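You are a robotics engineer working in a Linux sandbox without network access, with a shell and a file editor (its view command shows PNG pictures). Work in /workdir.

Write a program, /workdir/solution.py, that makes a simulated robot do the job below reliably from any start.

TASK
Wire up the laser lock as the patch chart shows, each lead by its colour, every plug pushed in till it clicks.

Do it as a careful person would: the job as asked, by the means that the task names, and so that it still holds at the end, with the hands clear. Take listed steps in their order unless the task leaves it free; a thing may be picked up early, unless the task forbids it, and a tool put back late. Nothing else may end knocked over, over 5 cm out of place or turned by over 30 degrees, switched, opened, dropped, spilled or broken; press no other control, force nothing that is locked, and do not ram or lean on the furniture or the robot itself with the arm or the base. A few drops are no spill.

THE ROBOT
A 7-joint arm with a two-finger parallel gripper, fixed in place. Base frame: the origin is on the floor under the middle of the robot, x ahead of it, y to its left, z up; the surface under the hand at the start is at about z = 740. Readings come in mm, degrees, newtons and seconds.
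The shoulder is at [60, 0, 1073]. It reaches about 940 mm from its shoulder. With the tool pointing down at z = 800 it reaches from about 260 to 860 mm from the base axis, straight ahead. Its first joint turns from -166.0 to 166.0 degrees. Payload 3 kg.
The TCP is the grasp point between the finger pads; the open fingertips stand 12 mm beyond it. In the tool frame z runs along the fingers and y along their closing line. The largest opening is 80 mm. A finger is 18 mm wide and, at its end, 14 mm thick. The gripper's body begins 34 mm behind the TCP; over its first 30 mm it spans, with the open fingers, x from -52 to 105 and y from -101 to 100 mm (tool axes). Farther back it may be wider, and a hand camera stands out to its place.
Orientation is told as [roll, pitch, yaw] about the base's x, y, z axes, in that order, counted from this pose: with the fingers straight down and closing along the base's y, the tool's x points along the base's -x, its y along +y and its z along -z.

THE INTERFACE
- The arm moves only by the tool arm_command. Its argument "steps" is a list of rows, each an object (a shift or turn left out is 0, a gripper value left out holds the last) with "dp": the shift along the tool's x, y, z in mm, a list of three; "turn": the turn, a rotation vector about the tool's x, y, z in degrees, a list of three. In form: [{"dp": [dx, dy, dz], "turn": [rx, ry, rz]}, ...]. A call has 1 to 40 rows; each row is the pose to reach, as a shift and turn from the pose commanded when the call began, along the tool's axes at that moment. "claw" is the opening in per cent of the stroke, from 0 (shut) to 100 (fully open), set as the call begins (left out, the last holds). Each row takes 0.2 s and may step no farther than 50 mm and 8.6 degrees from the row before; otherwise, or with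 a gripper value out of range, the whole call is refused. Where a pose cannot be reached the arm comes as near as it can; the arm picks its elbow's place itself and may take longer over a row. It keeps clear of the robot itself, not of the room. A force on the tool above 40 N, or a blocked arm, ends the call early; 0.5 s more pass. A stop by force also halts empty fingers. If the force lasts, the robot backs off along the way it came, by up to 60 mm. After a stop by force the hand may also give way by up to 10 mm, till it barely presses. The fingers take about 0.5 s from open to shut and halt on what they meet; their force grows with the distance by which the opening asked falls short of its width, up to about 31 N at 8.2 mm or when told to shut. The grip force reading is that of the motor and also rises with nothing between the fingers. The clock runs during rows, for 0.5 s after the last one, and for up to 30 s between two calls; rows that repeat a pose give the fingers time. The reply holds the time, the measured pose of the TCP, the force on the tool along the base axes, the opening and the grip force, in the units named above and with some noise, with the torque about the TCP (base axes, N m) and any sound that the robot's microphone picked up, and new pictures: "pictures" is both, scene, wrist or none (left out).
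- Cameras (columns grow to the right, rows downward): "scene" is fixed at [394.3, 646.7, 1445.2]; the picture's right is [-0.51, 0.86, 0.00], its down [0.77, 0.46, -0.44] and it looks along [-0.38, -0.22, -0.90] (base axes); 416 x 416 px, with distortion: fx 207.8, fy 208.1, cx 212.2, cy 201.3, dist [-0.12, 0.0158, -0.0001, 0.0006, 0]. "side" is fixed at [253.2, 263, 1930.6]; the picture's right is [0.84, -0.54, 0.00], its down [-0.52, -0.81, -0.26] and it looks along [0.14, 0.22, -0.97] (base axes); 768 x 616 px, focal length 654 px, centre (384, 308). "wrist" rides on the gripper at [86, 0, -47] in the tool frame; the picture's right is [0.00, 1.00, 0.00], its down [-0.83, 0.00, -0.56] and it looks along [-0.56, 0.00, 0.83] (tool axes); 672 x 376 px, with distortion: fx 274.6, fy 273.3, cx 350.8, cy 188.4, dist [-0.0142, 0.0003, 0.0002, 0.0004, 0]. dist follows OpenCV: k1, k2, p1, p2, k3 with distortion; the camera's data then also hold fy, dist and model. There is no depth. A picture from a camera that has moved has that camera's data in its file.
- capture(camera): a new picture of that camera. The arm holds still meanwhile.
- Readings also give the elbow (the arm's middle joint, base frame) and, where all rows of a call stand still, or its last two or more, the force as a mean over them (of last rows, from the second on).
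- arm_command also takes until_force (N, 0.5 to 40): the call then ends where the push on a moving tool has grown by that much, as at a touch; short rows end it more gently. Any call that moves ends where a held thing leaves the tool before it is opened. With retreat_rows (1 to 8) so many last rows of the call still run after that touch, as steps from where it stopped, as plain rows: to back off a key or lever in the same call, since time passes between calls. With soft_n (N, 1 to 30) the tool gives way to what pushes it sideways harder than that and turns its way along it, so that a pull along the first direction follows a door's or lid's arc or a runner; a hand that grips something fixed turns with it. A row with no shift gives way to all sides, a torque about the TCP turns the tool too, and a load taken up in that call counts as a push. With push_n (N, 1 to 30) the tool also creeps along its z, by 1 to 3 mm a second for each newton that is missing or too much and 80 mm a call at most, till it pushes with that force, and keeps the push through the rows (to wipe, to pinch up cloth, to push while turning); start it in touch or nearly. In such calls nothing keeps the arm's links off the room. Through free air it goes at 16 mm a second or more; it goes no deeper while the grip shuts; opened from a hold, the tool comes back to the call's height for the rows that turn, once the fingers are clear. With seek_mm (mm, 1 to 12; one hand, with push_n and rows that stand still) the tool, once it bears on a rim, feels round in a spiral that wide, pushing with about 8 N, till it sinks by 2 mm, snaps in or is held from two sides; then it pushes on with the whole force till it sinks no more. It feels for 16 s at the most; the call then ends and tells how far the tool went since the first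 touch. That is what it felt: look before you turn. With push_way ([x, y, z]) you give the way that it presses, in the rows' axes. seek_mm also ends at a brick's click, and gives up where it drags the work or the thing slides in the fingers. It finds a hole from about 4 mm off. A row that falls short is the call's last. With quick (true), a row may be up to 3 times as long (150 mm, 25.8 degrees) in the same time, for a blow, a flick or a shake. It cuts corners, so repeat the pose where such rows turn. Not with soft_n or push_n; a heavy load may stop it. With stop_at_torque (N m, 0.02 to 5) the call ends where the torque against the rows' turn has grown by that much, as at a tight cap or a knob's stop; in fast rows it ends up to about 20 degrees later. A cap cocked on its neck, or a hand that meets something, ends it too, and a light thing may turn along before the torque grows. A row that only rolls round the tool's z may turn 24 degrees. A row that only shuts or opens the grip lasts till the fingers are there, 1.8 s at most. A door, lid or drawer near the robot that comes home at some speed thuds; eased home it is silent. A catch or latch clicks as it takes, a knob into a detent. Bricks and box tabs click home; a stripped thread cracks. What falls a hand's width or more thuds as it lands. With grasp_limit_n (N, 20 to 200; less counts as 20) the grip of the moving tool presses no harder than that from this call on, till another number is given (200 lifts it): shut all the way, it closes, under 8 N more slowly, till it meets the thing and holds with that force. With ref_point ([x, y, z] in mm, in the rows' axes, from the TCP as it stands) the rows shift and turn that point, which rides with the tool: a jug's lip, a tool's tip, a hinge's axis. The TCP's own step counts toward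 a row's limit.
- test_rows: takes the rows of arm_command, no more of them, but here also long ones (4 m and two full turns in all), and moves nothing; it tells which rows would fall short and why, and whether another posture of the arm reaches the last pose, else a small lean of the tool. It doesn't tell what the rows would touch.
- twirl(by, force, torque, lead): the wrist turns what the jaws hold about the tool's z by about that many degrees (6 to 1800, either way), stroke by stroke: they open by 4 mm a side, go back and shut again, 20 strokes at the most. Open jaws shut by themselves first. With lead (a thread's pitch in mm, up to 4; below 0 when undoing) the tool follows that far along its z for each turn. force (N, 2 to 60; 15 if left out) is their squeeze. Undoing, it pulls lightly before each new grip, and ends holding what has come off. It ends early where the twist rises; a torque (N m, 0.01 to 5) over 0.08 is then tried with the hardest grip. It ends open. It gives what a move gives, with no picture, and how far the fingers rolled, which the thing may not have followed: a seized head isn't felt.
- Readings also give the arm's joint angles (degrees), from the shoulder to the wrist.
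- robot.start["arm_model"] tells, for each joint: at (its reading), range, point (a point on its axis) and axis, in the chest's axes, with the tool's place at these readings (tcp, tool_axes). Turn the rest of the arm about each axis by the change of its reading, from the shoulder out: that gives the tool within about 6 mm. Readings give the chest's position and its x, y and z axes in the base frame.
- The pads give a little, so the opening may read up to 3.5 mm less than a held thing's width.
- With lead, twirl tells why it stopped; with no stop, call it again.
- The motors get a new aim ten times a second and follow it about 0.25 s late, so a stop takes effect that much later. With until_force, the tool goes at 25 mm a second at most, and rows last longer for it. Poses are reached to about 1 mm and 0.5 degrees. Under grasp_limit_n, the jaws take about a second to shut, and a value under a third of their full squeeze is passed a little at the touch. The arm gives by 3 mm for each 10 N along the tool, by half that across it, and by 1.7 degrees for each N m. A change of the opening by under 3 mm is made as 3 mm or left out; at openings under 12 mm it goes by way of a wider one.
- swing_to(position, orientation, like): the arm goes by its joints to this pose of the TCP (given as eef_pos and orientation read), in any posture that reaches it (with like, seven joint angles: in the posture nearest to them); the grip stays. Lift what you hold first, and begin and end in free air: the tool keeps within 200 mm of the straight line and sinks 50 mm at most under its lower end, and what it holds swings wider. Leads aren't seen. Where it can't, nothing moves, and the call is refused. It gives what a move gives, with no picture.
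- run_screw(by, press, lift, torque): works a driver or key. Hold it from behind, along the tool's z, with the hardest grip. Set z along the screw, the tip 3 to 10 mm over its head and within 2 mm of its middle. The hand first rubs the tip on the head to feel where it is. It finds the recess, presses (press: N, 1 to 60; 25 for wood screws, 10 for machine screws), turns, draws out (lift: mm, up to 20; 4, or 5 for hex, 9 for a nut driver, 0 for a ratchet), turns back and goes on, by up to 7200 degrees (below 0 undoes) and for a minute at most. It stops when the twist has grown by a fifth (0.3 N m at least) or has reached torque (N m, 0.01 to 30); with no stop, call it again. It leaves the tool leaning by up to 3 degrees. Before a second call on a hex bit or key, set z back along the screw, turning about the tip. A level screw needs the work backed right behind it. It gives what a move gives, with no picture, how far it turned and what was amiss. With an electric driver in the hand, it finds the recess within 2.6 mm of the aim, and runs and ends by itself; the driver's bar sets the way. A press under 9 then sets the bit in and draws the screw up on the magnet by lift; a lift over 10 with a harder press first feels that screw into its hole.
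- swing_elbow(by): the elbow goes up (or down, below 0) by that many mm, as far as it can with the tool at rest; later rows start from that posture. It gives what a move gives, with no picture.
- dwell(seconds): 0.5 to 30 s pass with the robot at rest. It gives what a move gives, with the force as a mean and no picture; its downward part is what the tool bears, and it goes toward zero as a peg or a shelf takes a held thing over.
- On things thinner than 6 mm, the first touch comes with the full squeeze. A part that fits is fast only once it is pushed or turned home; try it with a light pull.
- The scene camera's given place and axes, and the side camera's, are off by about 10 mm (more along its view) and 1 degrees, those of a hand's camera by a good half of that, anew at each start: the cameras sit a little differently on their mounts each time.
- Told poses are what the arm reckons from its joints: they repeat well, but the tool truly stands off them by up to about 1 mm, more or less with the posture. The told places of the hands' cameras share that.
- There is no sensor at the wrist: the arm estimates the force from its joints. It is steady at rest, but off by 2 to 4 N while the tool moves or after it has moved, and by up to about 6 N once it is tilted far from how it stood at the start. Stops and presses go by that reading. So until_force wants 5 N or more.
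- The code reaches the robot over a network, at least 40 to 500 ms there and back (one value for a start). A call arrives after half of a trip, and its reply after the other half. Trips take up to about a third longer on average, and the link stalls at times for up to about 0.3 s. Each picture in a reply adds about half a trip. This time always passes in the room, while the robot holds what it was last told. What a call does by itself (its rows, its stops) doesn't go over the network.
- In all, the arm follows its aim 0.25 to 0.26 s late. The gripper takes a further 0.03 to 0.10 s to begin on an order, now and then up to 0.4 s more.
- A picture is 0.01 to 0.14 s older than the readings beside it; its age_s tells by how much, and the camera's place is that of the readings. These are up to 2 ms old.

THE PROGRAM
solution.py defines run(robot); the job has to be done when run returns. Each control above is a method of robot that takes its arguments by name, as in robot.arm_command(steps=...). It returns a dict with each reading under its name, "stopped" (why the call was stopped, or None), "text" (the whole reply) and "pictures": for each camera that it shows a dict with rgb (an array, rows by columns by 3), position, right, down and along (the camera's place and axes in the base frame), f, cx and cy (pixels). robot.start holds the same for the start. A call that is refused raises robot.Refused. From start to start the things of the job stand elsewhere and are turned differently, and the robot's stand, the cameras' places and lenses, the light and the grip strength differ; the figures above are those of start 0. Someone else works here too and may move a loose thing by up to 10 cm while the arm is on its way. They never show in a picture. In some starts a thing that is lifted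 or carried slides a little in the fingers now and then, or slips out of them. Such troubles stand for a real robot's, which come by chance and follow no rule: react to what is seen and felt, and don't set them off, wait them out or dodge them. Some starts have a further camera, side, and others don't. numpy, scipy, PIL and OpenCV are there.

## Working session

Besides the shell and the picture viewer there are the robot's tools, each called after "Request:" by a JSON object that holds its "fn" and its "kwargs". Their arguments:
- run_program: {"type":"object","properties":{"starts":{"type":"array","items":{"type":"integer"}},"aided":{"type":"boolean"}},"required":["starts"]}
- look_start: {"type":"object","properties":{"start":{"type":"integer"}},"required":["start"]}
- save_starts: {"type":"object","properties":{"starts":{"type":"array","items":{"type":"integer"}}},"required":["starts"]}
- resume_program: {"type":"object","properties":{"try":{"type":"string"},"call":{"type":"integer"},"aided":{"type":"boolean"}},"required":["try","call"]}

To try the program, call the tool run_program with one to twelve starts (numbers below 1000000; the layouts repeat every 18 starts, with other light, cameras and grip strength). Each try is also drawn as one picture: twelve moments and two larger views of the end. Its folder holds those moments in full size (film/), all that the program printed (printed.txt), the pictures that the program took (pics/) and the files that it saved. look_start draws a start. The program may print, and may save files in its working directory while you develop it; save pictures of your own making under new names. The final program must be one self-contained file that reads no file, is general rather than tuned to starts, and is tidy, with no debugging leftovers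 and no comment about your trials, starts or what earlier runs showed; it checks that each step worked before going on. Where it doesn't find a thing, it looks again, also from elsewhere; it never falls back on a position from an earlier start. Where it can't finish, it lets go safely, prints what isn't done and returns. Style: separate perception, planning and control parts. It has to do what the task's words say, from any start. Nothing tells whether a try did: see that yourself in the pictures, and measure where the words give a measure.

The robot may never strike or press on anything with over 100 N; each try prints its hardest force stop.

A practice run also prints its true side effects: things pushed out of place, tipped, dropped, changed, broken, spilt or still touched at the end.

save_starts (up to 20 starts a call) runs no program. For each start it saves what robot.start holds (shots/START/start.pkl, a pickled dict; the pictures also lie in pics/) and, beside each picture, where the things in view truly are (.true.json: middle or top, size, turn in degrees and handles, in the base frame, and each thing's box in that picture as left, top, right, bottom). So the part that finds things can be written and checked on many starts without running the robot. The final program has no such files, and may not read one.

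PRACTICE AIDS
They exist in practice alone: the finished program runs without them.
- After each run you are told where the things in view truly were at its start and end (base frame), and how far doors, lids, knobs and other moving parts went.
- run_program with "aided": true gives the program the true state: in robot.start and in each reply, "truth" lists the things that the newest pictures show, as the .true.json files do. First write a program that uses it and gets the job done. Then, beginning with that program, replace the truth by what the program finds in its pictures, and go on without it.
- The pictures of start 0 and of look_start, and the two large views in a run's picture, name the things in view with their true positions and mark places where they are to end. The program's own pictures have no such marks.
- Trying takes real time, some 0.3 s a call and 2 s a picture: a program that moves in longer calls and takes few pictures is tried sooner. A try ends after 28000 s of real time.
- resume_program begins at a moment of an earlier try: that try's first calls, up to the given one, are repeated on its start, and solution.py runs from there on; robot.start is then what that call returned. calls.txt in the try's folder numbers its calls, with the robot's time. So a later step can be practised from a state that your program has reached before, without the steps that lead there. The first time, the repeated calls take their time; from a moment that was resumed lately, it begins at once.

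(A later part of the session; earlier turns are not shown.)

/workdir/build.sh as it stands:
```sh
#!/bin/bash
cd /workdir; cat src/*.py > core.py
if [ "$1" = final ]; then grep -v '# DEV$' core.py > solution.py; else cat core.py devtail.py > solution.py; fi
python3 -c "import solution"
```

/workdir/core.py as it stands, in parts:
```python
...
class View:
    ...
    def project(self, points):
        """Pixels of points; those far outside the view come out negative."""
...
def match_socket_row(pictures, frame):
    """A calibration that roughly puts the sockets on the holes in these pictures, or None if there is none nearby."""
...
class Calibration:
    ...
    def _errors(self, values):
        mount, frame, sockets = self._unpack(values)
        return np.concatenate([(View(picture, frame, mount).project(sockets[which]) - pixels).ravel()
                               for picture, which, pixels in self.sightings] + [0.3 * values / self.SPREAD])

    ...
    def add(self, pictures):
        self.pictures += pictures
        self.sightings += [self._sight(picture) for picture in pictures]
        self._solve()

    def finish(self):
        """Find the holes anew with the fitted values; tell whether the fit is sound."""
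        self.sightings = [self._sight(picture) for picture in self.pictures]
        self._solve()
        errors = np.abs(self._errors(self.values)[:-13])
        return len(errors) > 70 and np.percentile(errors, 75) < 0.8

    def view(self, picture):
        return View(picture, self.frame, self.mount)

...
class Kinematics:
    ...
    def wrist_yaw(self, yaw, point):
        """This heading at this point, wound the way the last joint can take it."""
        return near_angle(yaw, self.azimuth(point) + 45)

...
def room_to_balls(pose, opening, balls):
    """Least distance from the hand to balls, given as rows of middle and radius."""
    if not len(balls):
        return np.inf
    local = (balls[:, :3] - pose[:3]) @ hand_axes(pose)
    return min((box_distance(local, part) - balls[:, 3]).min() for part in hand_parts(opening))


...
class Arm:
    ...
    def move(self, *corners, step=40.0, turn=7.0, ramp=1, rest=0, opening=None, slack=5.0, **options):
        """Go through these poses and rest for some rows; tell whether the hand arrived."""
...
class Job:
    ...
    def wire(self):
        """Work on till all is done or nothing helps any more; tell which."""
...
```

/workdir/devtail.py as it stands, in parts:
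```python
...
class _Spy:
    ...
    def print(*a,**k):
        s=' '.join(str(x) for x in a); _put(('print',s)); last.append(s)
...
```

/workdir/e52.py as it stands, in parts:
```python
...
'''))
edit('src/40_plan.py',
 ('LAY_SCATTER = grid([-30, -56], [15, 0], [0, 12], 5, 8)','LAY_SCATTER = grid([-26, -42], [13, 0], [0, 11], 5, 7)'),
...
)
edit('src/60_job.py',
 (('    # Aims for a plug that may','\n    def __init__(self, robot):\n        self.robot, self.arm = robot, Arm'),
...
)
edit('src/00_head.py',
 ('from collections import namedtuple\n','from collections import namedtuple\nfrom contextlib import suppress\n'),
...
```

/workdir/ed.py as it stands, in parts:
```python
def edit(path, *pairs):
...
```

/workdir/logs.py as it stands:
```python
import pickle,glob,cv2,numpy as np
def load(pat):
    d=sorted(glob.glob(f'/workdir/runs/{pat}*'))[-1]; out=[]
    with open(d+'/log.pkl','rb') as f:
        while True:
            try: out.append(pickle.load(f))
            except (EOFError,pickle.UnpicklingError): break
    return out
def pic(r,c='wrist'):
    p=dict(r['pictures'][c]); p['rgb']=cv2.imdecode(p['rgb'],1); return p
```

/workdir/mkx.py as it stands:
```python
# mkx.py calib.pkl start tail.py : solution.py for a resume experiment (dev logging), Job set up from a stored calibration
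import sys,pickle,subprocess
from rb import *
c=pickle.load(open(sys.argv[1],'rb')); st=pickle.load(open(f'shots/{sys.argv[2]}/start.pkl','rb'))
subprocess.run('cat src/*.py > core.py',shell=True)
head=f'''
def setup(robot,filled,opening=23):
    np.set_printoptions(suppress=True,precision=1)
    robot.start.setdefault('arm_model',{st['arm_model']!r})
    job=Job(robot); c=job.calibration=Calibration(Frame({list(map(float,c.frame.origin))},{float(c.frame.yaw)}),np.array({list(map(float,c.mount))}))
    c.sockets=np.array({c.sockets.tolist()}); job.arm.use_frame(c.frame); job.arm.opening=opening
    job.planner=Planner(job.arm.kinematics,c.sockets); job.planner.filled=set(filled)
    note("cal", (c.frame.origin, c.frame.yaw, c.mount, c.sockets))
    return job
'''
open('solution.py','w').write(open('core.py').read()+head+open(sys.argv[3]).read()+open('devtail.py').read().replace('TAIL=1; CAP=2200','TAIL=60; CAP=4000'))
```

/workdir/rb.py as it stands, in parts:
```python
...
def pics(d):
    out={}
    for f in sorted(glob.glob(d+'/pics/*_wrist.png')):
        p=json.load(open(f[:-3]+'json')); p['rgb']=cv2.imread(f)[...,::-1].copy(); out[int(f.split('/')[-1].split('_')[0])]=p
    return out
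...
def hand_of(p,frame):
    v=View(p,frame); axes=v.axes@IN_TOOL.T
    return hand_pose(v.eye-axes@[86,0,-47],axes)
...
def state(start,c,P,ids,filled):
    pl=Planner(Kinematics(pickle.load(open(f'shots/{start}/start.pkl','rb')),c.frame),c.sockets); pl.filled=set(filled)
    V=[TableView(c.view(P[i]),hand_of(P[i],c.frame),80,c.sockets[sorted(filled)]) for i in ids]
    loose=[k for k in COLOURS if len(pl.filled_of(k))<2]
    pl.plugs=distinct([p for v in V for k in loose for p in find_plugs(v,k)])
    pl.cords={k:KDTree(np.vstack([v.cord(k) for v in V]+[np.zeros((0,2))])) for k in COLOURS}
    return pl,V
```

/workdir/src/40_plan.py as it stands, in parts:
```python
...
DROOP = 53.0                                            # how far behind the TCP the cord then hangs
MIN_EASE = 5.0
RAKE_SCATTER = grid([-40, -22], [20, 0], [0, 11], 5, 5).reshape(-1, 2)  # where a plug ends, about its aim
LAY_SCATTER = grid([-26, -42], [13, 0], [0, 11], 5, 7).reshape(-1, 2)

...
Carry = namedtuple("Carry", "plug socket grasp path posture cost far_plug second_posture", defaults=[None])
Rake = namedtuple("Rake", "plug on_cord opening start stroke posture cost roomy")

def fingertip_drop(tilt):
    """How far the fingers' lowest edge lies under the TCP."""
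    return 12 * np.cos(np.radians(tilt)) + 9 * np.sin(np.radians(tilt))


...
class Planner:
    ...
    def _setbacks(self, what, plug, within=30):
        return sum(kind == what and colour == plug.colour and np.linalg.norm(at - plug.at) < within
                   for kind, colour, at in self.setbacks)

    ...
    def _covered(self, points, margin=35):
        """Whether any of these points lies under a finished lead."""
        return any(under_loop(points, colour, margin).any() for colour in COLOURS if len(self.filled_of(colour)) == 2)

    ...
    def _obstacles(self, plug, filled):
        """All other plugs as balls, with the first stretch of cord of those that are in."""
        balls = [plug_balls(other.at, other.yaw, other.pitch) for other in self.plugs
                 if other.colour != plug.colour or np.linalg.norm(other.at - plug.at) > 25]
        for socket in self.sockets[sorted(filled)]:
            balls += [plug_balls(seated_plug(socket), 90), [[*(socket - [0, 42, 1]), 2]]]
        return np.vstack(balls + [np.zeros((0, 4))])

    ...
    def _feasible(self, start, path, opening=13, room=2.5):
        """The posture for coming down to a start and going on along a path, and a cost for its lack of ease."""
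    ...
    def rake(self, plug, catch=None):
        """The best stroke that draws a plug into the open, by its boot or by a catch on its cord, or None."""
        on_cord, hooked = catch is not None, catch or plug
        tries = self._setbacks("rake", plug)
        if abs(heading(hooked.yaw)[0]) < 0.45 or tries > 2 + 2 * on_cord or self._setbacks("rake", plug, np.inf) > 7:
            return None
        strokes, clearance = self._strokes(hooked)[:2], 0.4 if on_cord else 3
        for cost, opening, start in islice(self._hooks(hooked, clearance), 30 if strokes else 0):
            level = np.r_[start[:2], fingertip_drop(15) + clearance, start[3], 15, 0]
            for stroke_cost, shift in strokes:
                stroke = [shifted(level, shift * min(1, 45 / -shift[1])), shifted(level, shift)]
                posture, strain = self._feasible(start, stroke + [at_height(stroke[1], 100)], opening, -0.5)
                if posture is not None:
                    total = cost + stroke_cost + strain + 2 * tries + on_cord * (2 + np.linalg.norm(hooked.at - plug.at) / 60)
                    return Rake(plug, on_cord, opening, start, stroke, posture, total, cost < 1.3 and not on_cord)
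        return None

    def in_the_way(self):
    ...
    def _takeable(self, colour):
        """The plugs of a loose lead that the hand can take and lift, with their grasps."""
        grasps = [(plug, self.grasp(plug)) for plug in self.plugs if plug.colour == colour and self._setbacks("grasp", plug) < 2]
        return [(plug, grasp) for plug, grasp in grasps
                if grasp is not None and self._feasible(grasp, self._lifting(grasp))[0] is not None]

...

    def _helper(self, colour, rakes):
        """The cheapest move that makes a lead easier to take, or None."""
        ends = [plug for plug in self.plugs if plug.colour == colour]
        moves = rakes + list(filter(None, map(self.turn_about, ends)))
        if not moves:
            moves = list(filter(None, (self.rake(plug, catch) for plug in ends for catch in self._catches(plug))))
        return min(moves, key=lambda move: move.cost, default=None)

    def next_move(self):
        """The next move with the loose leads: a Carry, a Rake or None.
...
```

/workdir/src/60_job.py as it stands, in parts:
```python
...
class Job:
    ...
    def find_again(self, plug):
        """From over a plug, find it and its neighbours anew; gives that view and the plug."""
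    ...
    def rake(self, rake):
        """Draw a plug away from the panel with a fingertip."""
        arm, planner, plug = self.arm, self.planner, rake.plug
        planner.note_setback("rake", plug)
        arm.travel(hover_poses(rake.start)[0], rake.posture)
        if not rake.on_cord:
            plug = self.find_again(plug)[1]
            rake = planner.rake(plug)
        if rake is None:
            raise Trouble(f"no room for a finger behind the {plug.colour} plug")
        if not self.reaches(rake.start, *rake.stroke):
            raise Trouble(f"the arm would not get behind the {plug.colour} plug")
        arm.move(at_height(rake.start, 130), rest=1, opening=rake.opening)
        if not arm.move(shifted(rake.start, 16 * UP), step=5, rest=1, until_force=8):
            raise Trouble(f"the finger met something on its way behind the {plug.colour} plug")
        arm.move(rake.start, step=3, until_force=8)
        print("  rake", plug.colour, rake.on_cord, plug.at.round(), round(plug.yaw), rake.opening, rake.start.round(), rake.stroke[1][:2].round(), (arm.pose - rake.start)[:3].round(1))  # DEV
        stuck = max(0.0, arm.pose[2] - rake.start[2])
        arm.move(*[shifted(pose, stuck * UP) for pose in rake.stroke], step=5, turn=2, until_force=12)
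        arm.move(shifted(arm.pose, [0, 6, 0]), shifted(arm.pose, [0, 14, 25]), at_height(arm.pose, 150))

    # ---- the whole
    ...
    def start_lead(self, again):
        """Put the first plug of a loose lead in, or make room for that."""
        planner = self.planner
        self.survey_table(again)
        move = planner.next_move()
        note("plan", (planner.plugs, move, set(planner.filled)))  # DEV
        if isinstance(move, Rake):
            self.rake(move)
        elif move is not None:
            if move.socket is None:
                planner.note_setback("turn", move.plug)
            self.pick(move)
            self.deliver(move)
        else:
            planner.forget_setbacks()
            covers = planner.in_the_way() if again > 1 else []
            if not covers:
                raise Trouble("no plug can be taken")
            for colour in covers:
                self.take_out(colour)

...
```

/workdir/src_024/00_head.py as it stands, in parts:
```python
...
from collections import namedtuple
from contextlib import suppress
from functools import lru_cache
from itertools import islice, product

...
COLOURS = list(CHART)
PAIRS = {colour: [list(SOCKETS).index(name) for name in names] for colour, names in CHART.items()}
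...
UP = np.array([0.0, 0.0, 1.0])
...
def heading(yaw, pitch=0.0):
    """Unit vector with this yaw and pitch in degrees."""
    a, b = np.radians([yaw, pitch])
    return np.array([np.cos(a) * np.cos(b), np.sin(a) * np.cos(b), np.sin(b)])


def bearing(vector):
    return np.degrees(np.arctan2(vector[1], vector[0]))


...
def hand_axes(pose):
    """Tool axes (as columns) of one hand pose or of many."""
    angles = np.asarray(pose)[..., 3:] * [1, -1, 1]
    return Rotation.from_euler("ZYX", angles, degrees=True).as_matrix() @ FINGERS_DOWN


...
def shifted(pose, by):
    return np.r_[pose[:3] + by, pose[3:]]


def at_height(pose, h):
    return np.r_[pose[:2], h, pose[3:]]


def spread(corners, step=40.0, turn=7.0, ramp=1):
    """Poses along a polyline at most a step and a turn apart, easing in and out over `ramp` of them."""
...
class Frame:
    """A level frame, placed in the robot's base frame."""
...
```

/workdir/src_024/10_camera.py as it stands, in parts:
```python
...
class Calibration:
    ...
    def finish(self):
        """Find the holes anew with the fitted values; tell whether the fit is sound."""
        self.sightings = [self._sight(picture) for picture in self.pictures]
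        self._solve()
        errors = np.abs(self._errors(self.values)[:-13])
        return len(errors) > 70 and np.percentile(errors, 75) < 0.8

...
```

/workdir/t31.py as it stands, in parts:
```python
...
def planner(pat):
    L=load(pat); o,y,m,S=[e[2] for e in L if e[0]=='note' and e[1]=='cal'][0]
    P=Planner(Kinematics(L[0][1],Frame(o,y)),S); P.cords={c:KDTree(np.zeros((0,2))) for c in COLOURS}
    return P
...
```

```bash
cd /workdir; python3 - <<'E'
from ed import edit
edit('src/00_head.py',("from contextlib import suppress\n","from contextlib import suppress\nfrom copy import copy\n"))
edit('src/40_plan.py',
 ("MIN_EASE = 5.0\n","MIN_EASE = 5.0\nSHOVE = 50.0                                            # how far a push on its pin slides a lead\n"),
 ('Rake = namedtuple("Rake", "plug on_cord opening start stroke posture cost roomy")',
  '# A rake is a stroke of a fingertip, which bears on a plug\'s "boot" or "pin" or on its "cord".\nRake = namedtuple("Rake", "plug part opening start stroke posture cost roomy")'),
 ("""                    return Rake(plug, on_cord, opening, start, stroke, posture, total, cost < 1.3 and not on_cord)
        return None
""",'''                    part = "cord" if on_cord else "boot"
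                    return Rake(plug, part, opening, start, stroke, posture, total, cost < 1.3 and not on_cord)
        return None

    def _shoved(self, plug):
        """The plugs as they would lie after a push on this one's pin."""
        def slid(other):
            line = (other.at - plug.at) * [1, 1, 0]
            way = line / np.linalg.norm(line) if np.linalg.norm(line) > 25 else -heading(plug.yaw)
            return other._replace(at=other.at + SHOVE * way)
        return [slid(other) if other.colour == plug.colour else other for other in self.plugs]

    def shove(self, plug):
        """The stroke against a plug's pin that slides its lead lengthwise past its neighbours, or None."""
        along, across, balls = heading(plug.yaw), heading(plug.yaw + 90), self._obstacles(plug, self.filled)
        ends = np.array([end.at for end in self._shoved(plug) if end.colour == plug.colour])
        tries = self._setbacks("rake", plug, np.inf)
        if tries > 7 or (ends[:, :2] < [-205, -248]).any() or (ends[:, 0] > 885).any():
            return None
        for tilt, aside, turn in product((6, 16), (0, 3, -3, 5.5, -5.5), (90, -90)):
            start = np.array([0, 0, 0, self.kinematics.wrist_yaw(plug.yaw + turn, plug.at), tilt, 0])
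            start[:3] = plug.at + 41 * along + aside * across - 12 * hand_axes(start)[:, 2]
            start[2] = fingertip_drop(tilt) + 2.5
            end = shifted(start, -(SHOVE + 8) * along)
            swept = spread([shifted(start, 30 * UP), start, end], 8)
            if not self._covered(swept, 25) and all(room_to_balls(pose, 0, balls) > 0 for pose in swept):
                posture, strain = self._feasible(start, [end, at_height(end, 100)], 0)
                if posture is not None:
                    return Rake(plug, "pin", 0, start, [end], posture, 4 + strain + 2 * tries, False)
        return None

    def any_shove(self):
        """The cheapest shove of all, for when no move is known to help; or None."""
        return min(filter(None, map(self.shove, self.plugs)), key=lambda shove: shove.cost, default=None)
'''),
 ('''    def _helper(self, colour, rakes):''','''    def _freed_by_shove(self, plug):
        """Whether a lead that is hemmed in now could be taken after a push on this plug's pin."""
        after = copy(self)
        after.plugs = self._shoved(plug)
        return not self._takeable(plug.colour) and any(not self._covered(end.at) for end, _ in after._takeable(plug.colour))

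    def _helper(self, colour, rakes):'''),
 ("        moves = rakes + list(filter(None, map(self.turn_about, ends)))\n",
  "        moves = rakes + list(filter(None, [*map(self.turn_about, ends), *map(self.shove, filter(self._freed_by_shove, ends))]))\n"))
edit('src/60_job.py',
 ('"""Draw a plug away from the panel with a fingertip."""','"""Draw a plug away from the panel, or shove it past its neighbours, with a fingertip."""'),
 ("""        if not rake.on_cord:
            plug = self.find_again(plug)[1]
            rake = planner.rake(plug)
""","""        if rake.part != "cord":
            plug = self.find_again(plug)[1]
            rake = planner.shove(plug) if rake.part == "pin" else planner.rake(plug)
"""),
 ("no room for a finger behind the","no room for a finger at the"),
 ("the arm would not get behind the","the arm would not get a finger to the"),
 ("met something on its way behind the","met something on its way to the"),
 ("plug.colour, rake.on_cord, plug.at.round(), round(plug.yaw), rake.opening, rake.start.round(), rake.stroke[1][:2]","plug.colour, rake.part, plug.at.round(), round(plug.yaw), rake.opening, rake.start.round(), rake.stroke[-1][:2]"),
 ("        arm.move(shifted(arm.pose, [0, 6, 0]), shifted(arm.pose, [0, 14, 25]), at_height(arm.pose, 150))\n",
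  "        back = heading(bearing(rake.start - rake.stroke[-1]))\n        arm.move(shifted(arm.pose, 6 * back), shifted(arm.pose, 14 * back + 25 * UP), at_height(arm.pose, 150))\n"),
 ("        move = planner.next_move()\n","        move = planner.next_move() or (planner.any_shove() if again > 2 else None)\n"))
E
./build.sh && cat > t71.py <<'E'
from rb import *
import time
P=pics('runs/025_start214'); c=pickle.load(open('c214.pkl','rb'))
for ids,loose in (([596,598,600,602],'green orange'),([408,410,412],'green orange red purple'),([392,394,396],'green orange red purple'),([222,224,227],'green orange red purple white yellow black'),([204,207,209],'green orange red purple white yellow black'),([111,113,116],' '.join(COLOURS)),([90,92,94],' '.join(COLOURS))):
    filled=set(range(16))-{s for k in loose.split() for s in PAIRS[k]}
    pl,V=state(214,c,P,ids,filled); t=time.time(); m=pl.next_move(); t=time.time()-t
    print(ids,type(m).__name__,getattr(m,'part',getattr(m,'socket',None)),m.plug.colour,m.plug.at.round(),round(m.cost,1),round(t,1))
    print('    ',[(p.colour,int(p.at[0]),pl.shove(p) is not None,pl._freed_by_shove(p)) for p in pl.plugs if pl.shove(p) is not None or pl._freed_by_shove(p)])
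E
python3 t71.py
cat > t72.py <<'E'
# residual of the socket fit over all final-build runs
from rb import *
import sys
from multiprocessing import Pool
def one(d):
    P=pics(d); ids=list(P); k=int(d.split('start')[1]); st=pickle.load(open('shots/214/start.pkl','rb'))
    # the frame from the first two calibration poses
    for j in range(1,len(ids)-14):
        a,b=(hand_of(P[i],Frame([0,0,741])) for i in ids[j:j+2])
        if abs(np.linalg.norm(a[:2]-b[:2])-330)<4 and abs(a[4])<2: break
    yaw=bearing(b-a); F=Frame(np.r_[a[:2],741]-Frame(yaw=yaw).axes@[170,-130,0],yaw)
    sel=[i for i in ids[j+2:j+14] if 80<hand_of(P[i],F)[2]<108]
    c=match_socket_row([P[i] for i in ids[j:j+2]],F)
    if c is None: return d,None
    c.add([P[i] for i in ids[j:j+2]])
    for i in sel: c.add([P[i]])
    c.finish(); e=np.abs(c._errors(c.values)[:-13]); pickle.dump(c,open(f'v/cal{k}.pkl','wb'))
    return d,j,len(e),np.percentile(e,[50,75,90]).round(2),c.values[:6].round(1),c.frame.origin[2].round(1)
with Pool(4) as p:
    for r in p.imap(one,sorted(glob.glob('runs/02[45]_*'))): print(*r)
E
nproc; OMP_NUM_THREADS=1 python3 t72.py
```

```text
[596, 598, 600, 602] Rake pin green [-121. -230.    6.] 4.0 0.3
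     [('orange', -114, True, True), ('green', -120, True, True), ('orange', 241, True, True), ('green', 233, True, True)]
[408, 410, 412] Carry 4 red [ 779. -237.    6.] 1.8 1.6
     [('orange', -111, True, True), ('green', -113, True, True), ('orange', 242, True, True), ('green', 234, True, True), ('red', 778, True, False), ('red', 422, True, False), ('purple', 427, False, True)]
[392, 394, 396] Rake boot orange [216. -47.   6.] 3.1 1.6
     [('orange', -103, True, True), ('orange', 216, False, True), ('green', -109, True, False), ('red', 777, True, False), ('red', 422, True, False), ('purple', 427, False, True)]
[222, 224, 227] Carry 12 black [ -31. -198.    6.] 4.8 4.5
     [('orange', -103, True, False), ('green', -109, True, False), ('yellow', 755, True, False), ('red', 777, True, False), ('green', 229, True, False), ('white', 325, True, False), ('red', 422, True, False), ('yellow', 400, True, False), ('black', 316, True, False), ('black', -30, True, False)]
[204, 207, 209] Rake boot orange [-55. -38.   6.] 3.8 5.3
     [('green', -119, True, False), ('red', 778, True, False), ('yellow', 755, True, False), ('red', 422, True, False), ('yellow', 400, True, False), ('orange', -54, True, False), ('black', -36, True, False), ('black', 286, True, False)]
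[111, 113, 116] Carry 10 blue [ -99. -239.    6.] 1.3 3.6
     [('blue', -98, True, False), ('green', -119, True, False), ('yellow', 755, True, False), ('red', 778, True, False), ('red', 422, True, False), ('yellow', 400, True, False), ('blue', 258, True, False), ('black', -38, True, False)]
[90, 92, 94] Rake boot white [322. -71.   6.] 2.9 5.1
     [('blue', -99, True, False), ('green', -119, True, False), ('yellow', 755, True, False), ('red', 777, True, False), ('white', 322, True, False), ('red', 422, True, False), ('yellow', 400, True, False), ('blue', 258, True, False), ('black', 315, True, False), ('orange', -54, True, False), ('black', -38, True, False)]
2
runs/024_start197 1 226 [0.15 0.23 0.33] [ 1.7  5.4  7.6 -0.6  0.5  0.6] 739.6
runs/024_start198 1 230 [0.09 0.17 0.22] [0.6 0.7 1.9 0.2 0.4 1.1] 739.7
runs/024_start199 1 220 [0.16 0.24 0.34] [ 1.8  3.2 12.3  0.4  1.  -0.1] 739.4
runs/024_start200 1 224 [0.12 0.22 0.28] [ 2.9 -5.6 -6.5  0.5 -0.3  0.4] 739.6
runs/024_start201 1 222 [0.08 0.15 0.23] [ 4.6  4.6 -1.1 -0.3 -0.1  0.5] 739.5
runs/024_start202 1 222 [0.12 0.22 0.32] [ 1.4  3.4 12.  -0.1  0.5  0.3] 739.5
runs/024_start203 1 218 [0.13 0.25 0.41] [ 2.2 -5.9  3.  -0.1  0.2 -0.2] 739.2
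runs/024_start204 1 222 [0.11 0.19 0.32] [-1.5  9.9  3.1 -0.1  0.3  0.5] 739.7
runs/024_start205 1 212 [0.1  0.18 0.28] [ -2.6  -4.  -14.    0.2  -0.8  -0.2] 739.7
runs/024_start206 1 230 [0.13 0.21 0.29] [ 3.2 -1.3  5.8  0.  -0.2 -0.8] 739.8
runs/024_start207 1 230 [0.12 0.2  0.29] [ 1.4 -6.4 -8.6 -0.   0.4  0.1] 739.6
runs/024_start208 1 232 [0.1  0.17 0.26] [-3.5  4.2  4.4 -0.3  0.3 -0. ] 739.9
runs/025_start209 1 230 [0.12 0.21 0.29] [-0.  -1.9 -1.3  0.6  0.1 -0.2] 739.8
runs/025_start210 1 240 [0.12 0.17 0.24] [ 1.4 -1.9 -5.1 -0.2  0.5 -0.8] 739.8
runs/025_start211 1 210 [0.11 0.19 0.27] [ 0.3  5.8 -0.1 -0.1  0.3  0.1] 739.8
runs/025_start212 1 242 [0.11 0.21 0.27] [-4.6  1.4  4.7 -0.5  0.  -0.3] 739.7
runs/025_start213 1 220 [0.1  0.17 0.26] [-2.1  0.7 -2.6  0.2  0.2  0.3] 739.2
runs/025_start214 1 222 [0.35 0.81 1.22] [-0.3  0.3 12.2 -0.3  0.6 -0.2] 742.1
runs/025_start215 1 222 [0.15 0.25 0.36] [ 2.9 -1.   4.8  0.2  0.3  0.7] 738.9
runs/025_start216 1 244 [0.12 0.25 0.37] [ -2.8  -1.7 -17.1  -0.1   0.5  -0.4] 739.6
runs/025_start217 1 224 [0.11 0.19 0.27] [-7.1 -3.7 -9.2  0.1  0.4 -0. ] 739.5
runs/025_start218 1 210 [0.11 0.17 0.28] [ 7.4  2.3 -1.7  0.1  0.4  0.2] 739.7
runs/025_start219 1 240 [0.12 0.19 0.28] [-1.5 -0.2 -6.6  0.1 -0.1 -0.2] 740.0
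runs/025_start220 1 238 [0.16 0.29 0.37] [  3.1   2.8 -14.    0.2  -0.1  -0. ] 740.0
```

```bash
cd /workdir && cat > t73.py <<'E'
from rb import *
np.set_printoptions(suppress=True,precision=2,linewidth=200)
for k in (214,220):
    c=pickle.load(open(f'v/cal{k}.pkl','rb')); print(k,c.values)
    for p,w,px in c.sightings:
        e=c.view(p).project(c.sockets[w])-px
        print(hand_of(p,c.frame).round(),p['age_s'],'mean',e.mean(0),'sd',e.std(0))
    print(pickle.load(open(f'shots/{k}/start.pkl','rb'))['chest position'],{a:p[a] for a in ('f','fy','cx','cy','dist')})
E
python3 t73.py
```

```text
214 [-0.29  0.3  12.24 -0.26  0.59 -0.18 -4.31 -1.84  1.12  0.44  0.71 -0.48 -0.21]
[ 179. -124.  178.   90.    0.    0.] 0.048 mean [ 0.58 -0.33] sd [0.32 0.07]
[ 508. -126.  178.   90.    0.    0.] 0.034 mean [0.32 0.55] sd [0.2  0.25]
[ 131. -100.  100.  122.   12.  -16.] 0.042 mean [-0.5   0.27] sd [0.55 0.02]
[ 71. -82.  83.  90.  21.  -0.] 0.029 mean [-0.17  0.64] sd [0.45 0.28]
[ 10. -99.  99.  58.  26.  16.] 0.026 mean [ 0.16 -1.77] sd [0.15 0.65]
[ 312. -100.   99.  122.   12.  -16.] 0.036 mean [-0.35  0.07] sd [0.54 0.35]
[251. -83.  83.  90.  21.  -0.] 0.049 mean [-0.24  0.01] sd [0.36 0.11]
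[ 190. -100.   99.   58.   26.   16.] 0.022 mean [-0.84  1.36] sd [0.31 0.18]
[ 512. -101.  100.  122.   12.  -16.] 0.032 mean [-0.01 -0.2 ] sd [0.43 0.06]
[451. -84.  83.  90.  21.   0.] 0.039 mean [0.06 0.04] sd [0.22 0.19]
[ 391. -101.   99.   58.   26.   16.] 0.022 mean [ 0.1  -0.13] sd [0.16 0.18]
[ 691. -102.   99.  122.   12.  -16.] 0.039 mean [ 0.83 -0.16] sd [0.51 0.05]
[631. -84.  84.  90.  21.  -0.] 0.022 mean [ 0.18 -0.95] sd [1.13 0.13]
[ 570. -102.  100.   58.   26.   16.] 0.032 mean [-0.36 -0.85] sd [0.97 0.49]
[-0.1, 0.0, 1073.0] {'f': 274.6, 'fy': 273.3, 'cx': 350.8, 'cy': 188.4, 'dist': [-0.0142, 0.0003, 0.0002, 0.0004, 0]}
220 [  3.06   2.8  -13.99   0.24  -0.09  -0.02  -2.49   2.85  -0.96   0.02   0.29  -0.03   0.  ]
[ 164. -131.  180.   90.    0.   -0.] 0.119 mean [-0.02 -0.04] sd [0.11 0.11]
[ 494. -132.  180.   90.    0.   -0.] 0.116 mean [0.19 0.03] sd [0.1  0.12]
[134. -95. 101. 122.  12. -16.] 0.113 mean [-0.19  0.01] sd [0.16 0.04]
[ 73. -78.  85.  90.  21.  -0.] 0.104 mean [-0.26  0.12] sd [0.05 0.06]
[ 12. -96. 101.  58.  26.  16.] 0.099 mean [-0.01  0.21] sd [0.21 0.14]
[313. -96. 100. 122.  12. -16.] 0.118 mean [0.08 0.04] sd [0.22 0.28]
[253. -78.  85.  90.  21.  -0.] 0.119 mean [-0.23  0.3 ] sd [0.23 0.05]
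[192. -96. 101.  58.  26.  16.] 0.107 mean [ 0.05 -0.24] sd [0.11 0.13]
[514. -97. 101. 122.  12. -16.] 0.103 mean [0.44 0.07] sd [0.38 0.06]
[453. -78.  85.  90.  21.  -0.] 0.094 mean [ 0.12 -0.22] sd [0.13 0.18]
[392. -96. 101.  58.  26.  16.] 0.121 mean [0.26 0.2 ] sd [0.13 0.09]
[694. -96. 101. 122.  12. -16.] 0.093 mean [ 0.07 -0.04] sd [0.13 0.09]
[633. -78.  85.  90.  21.   0.] 0.114 mean [-0.13 -0.35] sd [0.11 0.13]
[573. -96. 101.  58.  26.  16.] 0.111 mean [-0.35 -0.17] sd [0.37 0.18]
[-0.0, 0.1, 1073.1] {'f': 274.6, 'fy': 273.3, 'cx': 350.8, 'cy': 188.4, 'dist': [-0.0142, 0.0003, 0.0002, 0.0004, 0]}
```

```bash
cd /workdir && python3 - <<'E'
from ed import edit
edit('src/10_camera.py',("np.percentile(errors, 75) < 0.8","np.percentile(errors, 75) < 1.6"))
E
cat > x1.py <<'E'
def run(robot):
    job=setup(robot,set(range(16))-set(PAIRS['green'])-set(PAIRS['orange']))
    print(job.wire())
E
python3 mkx.py c214.pkl 214 x1.py && python3 -c "import solution"
```

```text
(no output)
```

Request:
{"fn": "resume_program", "kwargs": {"try": "025_start214", "call": 474}}

```text
start 214: the program ran to its end; ended at 1367 s after 114 calls; force stops 0; side effects: none; picture: runs/029_start214/film.png
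truly, at the start (base frame, mm): red coaxial lead middle [502.0, 416.0, 743.0]; red plug middle [325.0, 411.0, 746.0], turned -88.0 degrees; red plug middle [678.0, 419.0, 746.0], turned 90.0 degrees; yellow coaxial lead middle [479.0, 475.0, 743.0]; yellow plug middle [303.0, 466.0, 746.0], turned 93.0 degrees; yellow plug middle [655.0, 486.0, 746.0], turned -86.0 degrees; green coaxial lead middle [-42.0, 588.0, 743.0]; green plug middle [132.0, 610.0, 746.0], turned 105.0 degrees; white coaxial lead middle [397.0, 617.0, 743.0]; white plug middle [224.0, 583.0, 746.0], turned -80.0 degrees; white plug middle [570.0, 647.0, 746.0], turned 97.0 degrees; blue coaxial lead middle [-19.0, 415.0, 743.0]; blue plug middle [157.0, 415.0, 746.0], turned 89.0 degrees; purple coaxial lead middle [529.0, 610.0, 744.0]; purple plug middle [355.0, 630.0, 746.0], turned -95.0 degrees; purple plug middle [704.0, 587.0, 746.0], turned 83.0 degrees
truly, at the end (base frame, mm): red coaxial lead middle [-6.0, 562.0, 760.0]; red plug middle [-98.0, 641.0, 781.0], turned 11.0 degrees; red plug middle [88.0, 641.0, 780.0], turned -178.0 degrees; yellow coaxial lead middle [-24.0, 551.0, 756.0]; yellow plug middle [-5.0, 641.0, 780.0], turned 1.0 degrees; yellow plug middle [-58.0, 641.0, 780.0], turned -147.0 degrees; green coaxial lead middle [78.0, 550.0, 760.0]; green plug middle [35.0, 641.0, 780.0], turned 170.0 degrees; green plug middle [128.0, 641.0, 781.0], turned -176.0 degrees; white coaxial lead middle [226.0, 552.0, 758.0]; white plug middle [292.0, 641.0, 780.0], turned 170.0 degrees; white plug middle [168.0, 641.0, 780.0], turned 0.0 degrees; blue coaxial lead middle [304.0, 560.0, 757.0]; blue plug middle [385.0, 641.0, 780.0], turned -178.0 degrees; blue plug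 middle [208.0, 641.0, 780.0], turned -1.0 degrees; purple coaxial lead middle [419.0, 561.0, 760.0]
  rake green pin [-122. -228.    6.] 185 0 [-163. -230.   15.  275.    6.    0.] [-105. -225.] [-0.4 -0.4 -0. ]
  measured green [ -67.8 -229.4    6.1] 178 -0.5 0.92 True
  gripped 11.5 16.9 [-0.4 -0.1 -0.2 -0.2  0.2 -0.1] [2.5 1.  0.7]
  touch 51.1 9.2 None
  push 3 0 [0.  0.  0.8] snap [0.5 1.5 0.5] [  0.5 -14.8   0.9] 11.5
green plug clicked into SCOPE Y
  at 1206.0
  far plug [ 387. -190.] [(array([ 392., -196.]), 349, np.float64(0.88))]
  measured green [ 390.9 -195.8    4.1] 349 0.7 0.84 True
  gripped 11.5 16.9 [-0.1 -0.4 -0.4 -0.1  0.3  0. ] [1.7 1.  1.6]
  touch 52.5 10.2 None
  push 5 0 [0.2 0.  2.2] snap [0.1 3.3 1.8] [ -1.6 -15.3  -0.1] 11.5
green plug clicked into MIXER MON
  at 1245.0
  measured orange [-114.6 -194.6    6. ] 186 -0.1 0.9 True
  gripped 11.5 16.9 [-0.2  0.   0.   0.   0.1  0.1] [-0.5  0.   3.9]
  touch 51.7 6.6 None
  push 14 0 [-0.2  0.   1.4] snap [1.3 0.2 1.5] [ -4.8 -21.2   2. ] 11.5
orange plug clicked into LASER CUR
  at 1311.5
  far plug [ 393. -175.] [(array([ 387., -187.]), 192, np.float64(0.91))]
  measured orange [ 386.6 -186.5    6.2] 192 -0.3 0.9 True
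  gripped 11.5 16.9 [-0.9  0.7 -0.2 -0.2  0.2 -0.2] [ 0.6 -0.3  0.2]
  touch 52.2 9.8 None
  push 11 0 [0.1 0.  1.9] snap [0.6 1.2 1.7] [ -4.  -17.   -1.3] 11.5
orange plug clicked into SERVO FAST
  at 1349.9
  holes [] missed []
True
wall 194 cpu 10
```

```bash
cd /workdir; ./build.sh && cp -r src src_030 && cat > sm.py <<'E'
# one-line summary per try of a dev run: troubles, rakes, stops, sounds
import sys,glob,collections
from logs import *
for pat in sys.argv[1:]:
  for d in sorted(glob.glob(f'runs/{pat}*')):
    n=0; out=[]; t=0
    for e in load(d[5:]):
        if e[0] in('call','refused'): n=e[1]
        if e[0]=='call':
            r=e[4]; t=r.get('time_s',t)
            if '40 N' in str(r.get('stopped')): out.append(f'{n}:FORCE{e[3].get("until_force")}')
            if 'blocked' in str(r.get('stopped')): out.append(f'{n}:BLOCKED')
            h=str(r.get('heard'))
            if h not in('None','snap'): out.append(f'{n}:<{h}>')
        if e[0]=='print':
            s=e[1]
            if s.startswith('trying'): out.append(f'{n}:{s[14:].replace("the ","")}')
            elif s.startswith('  rake'): out.append(f'{n}:{"-".join(s.split()[1:3])}')
            elif s.startswith('  pulled'): out.append(f'{n}:pull{s.split()[1]}')
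            elif not s.startswith('  ') and 'clicked into' not in s: out.append(f'{n}:{s[:40]}')
    print(d[-3:],round(t),'; '.join(out))
E
```

```text
(no output)
```

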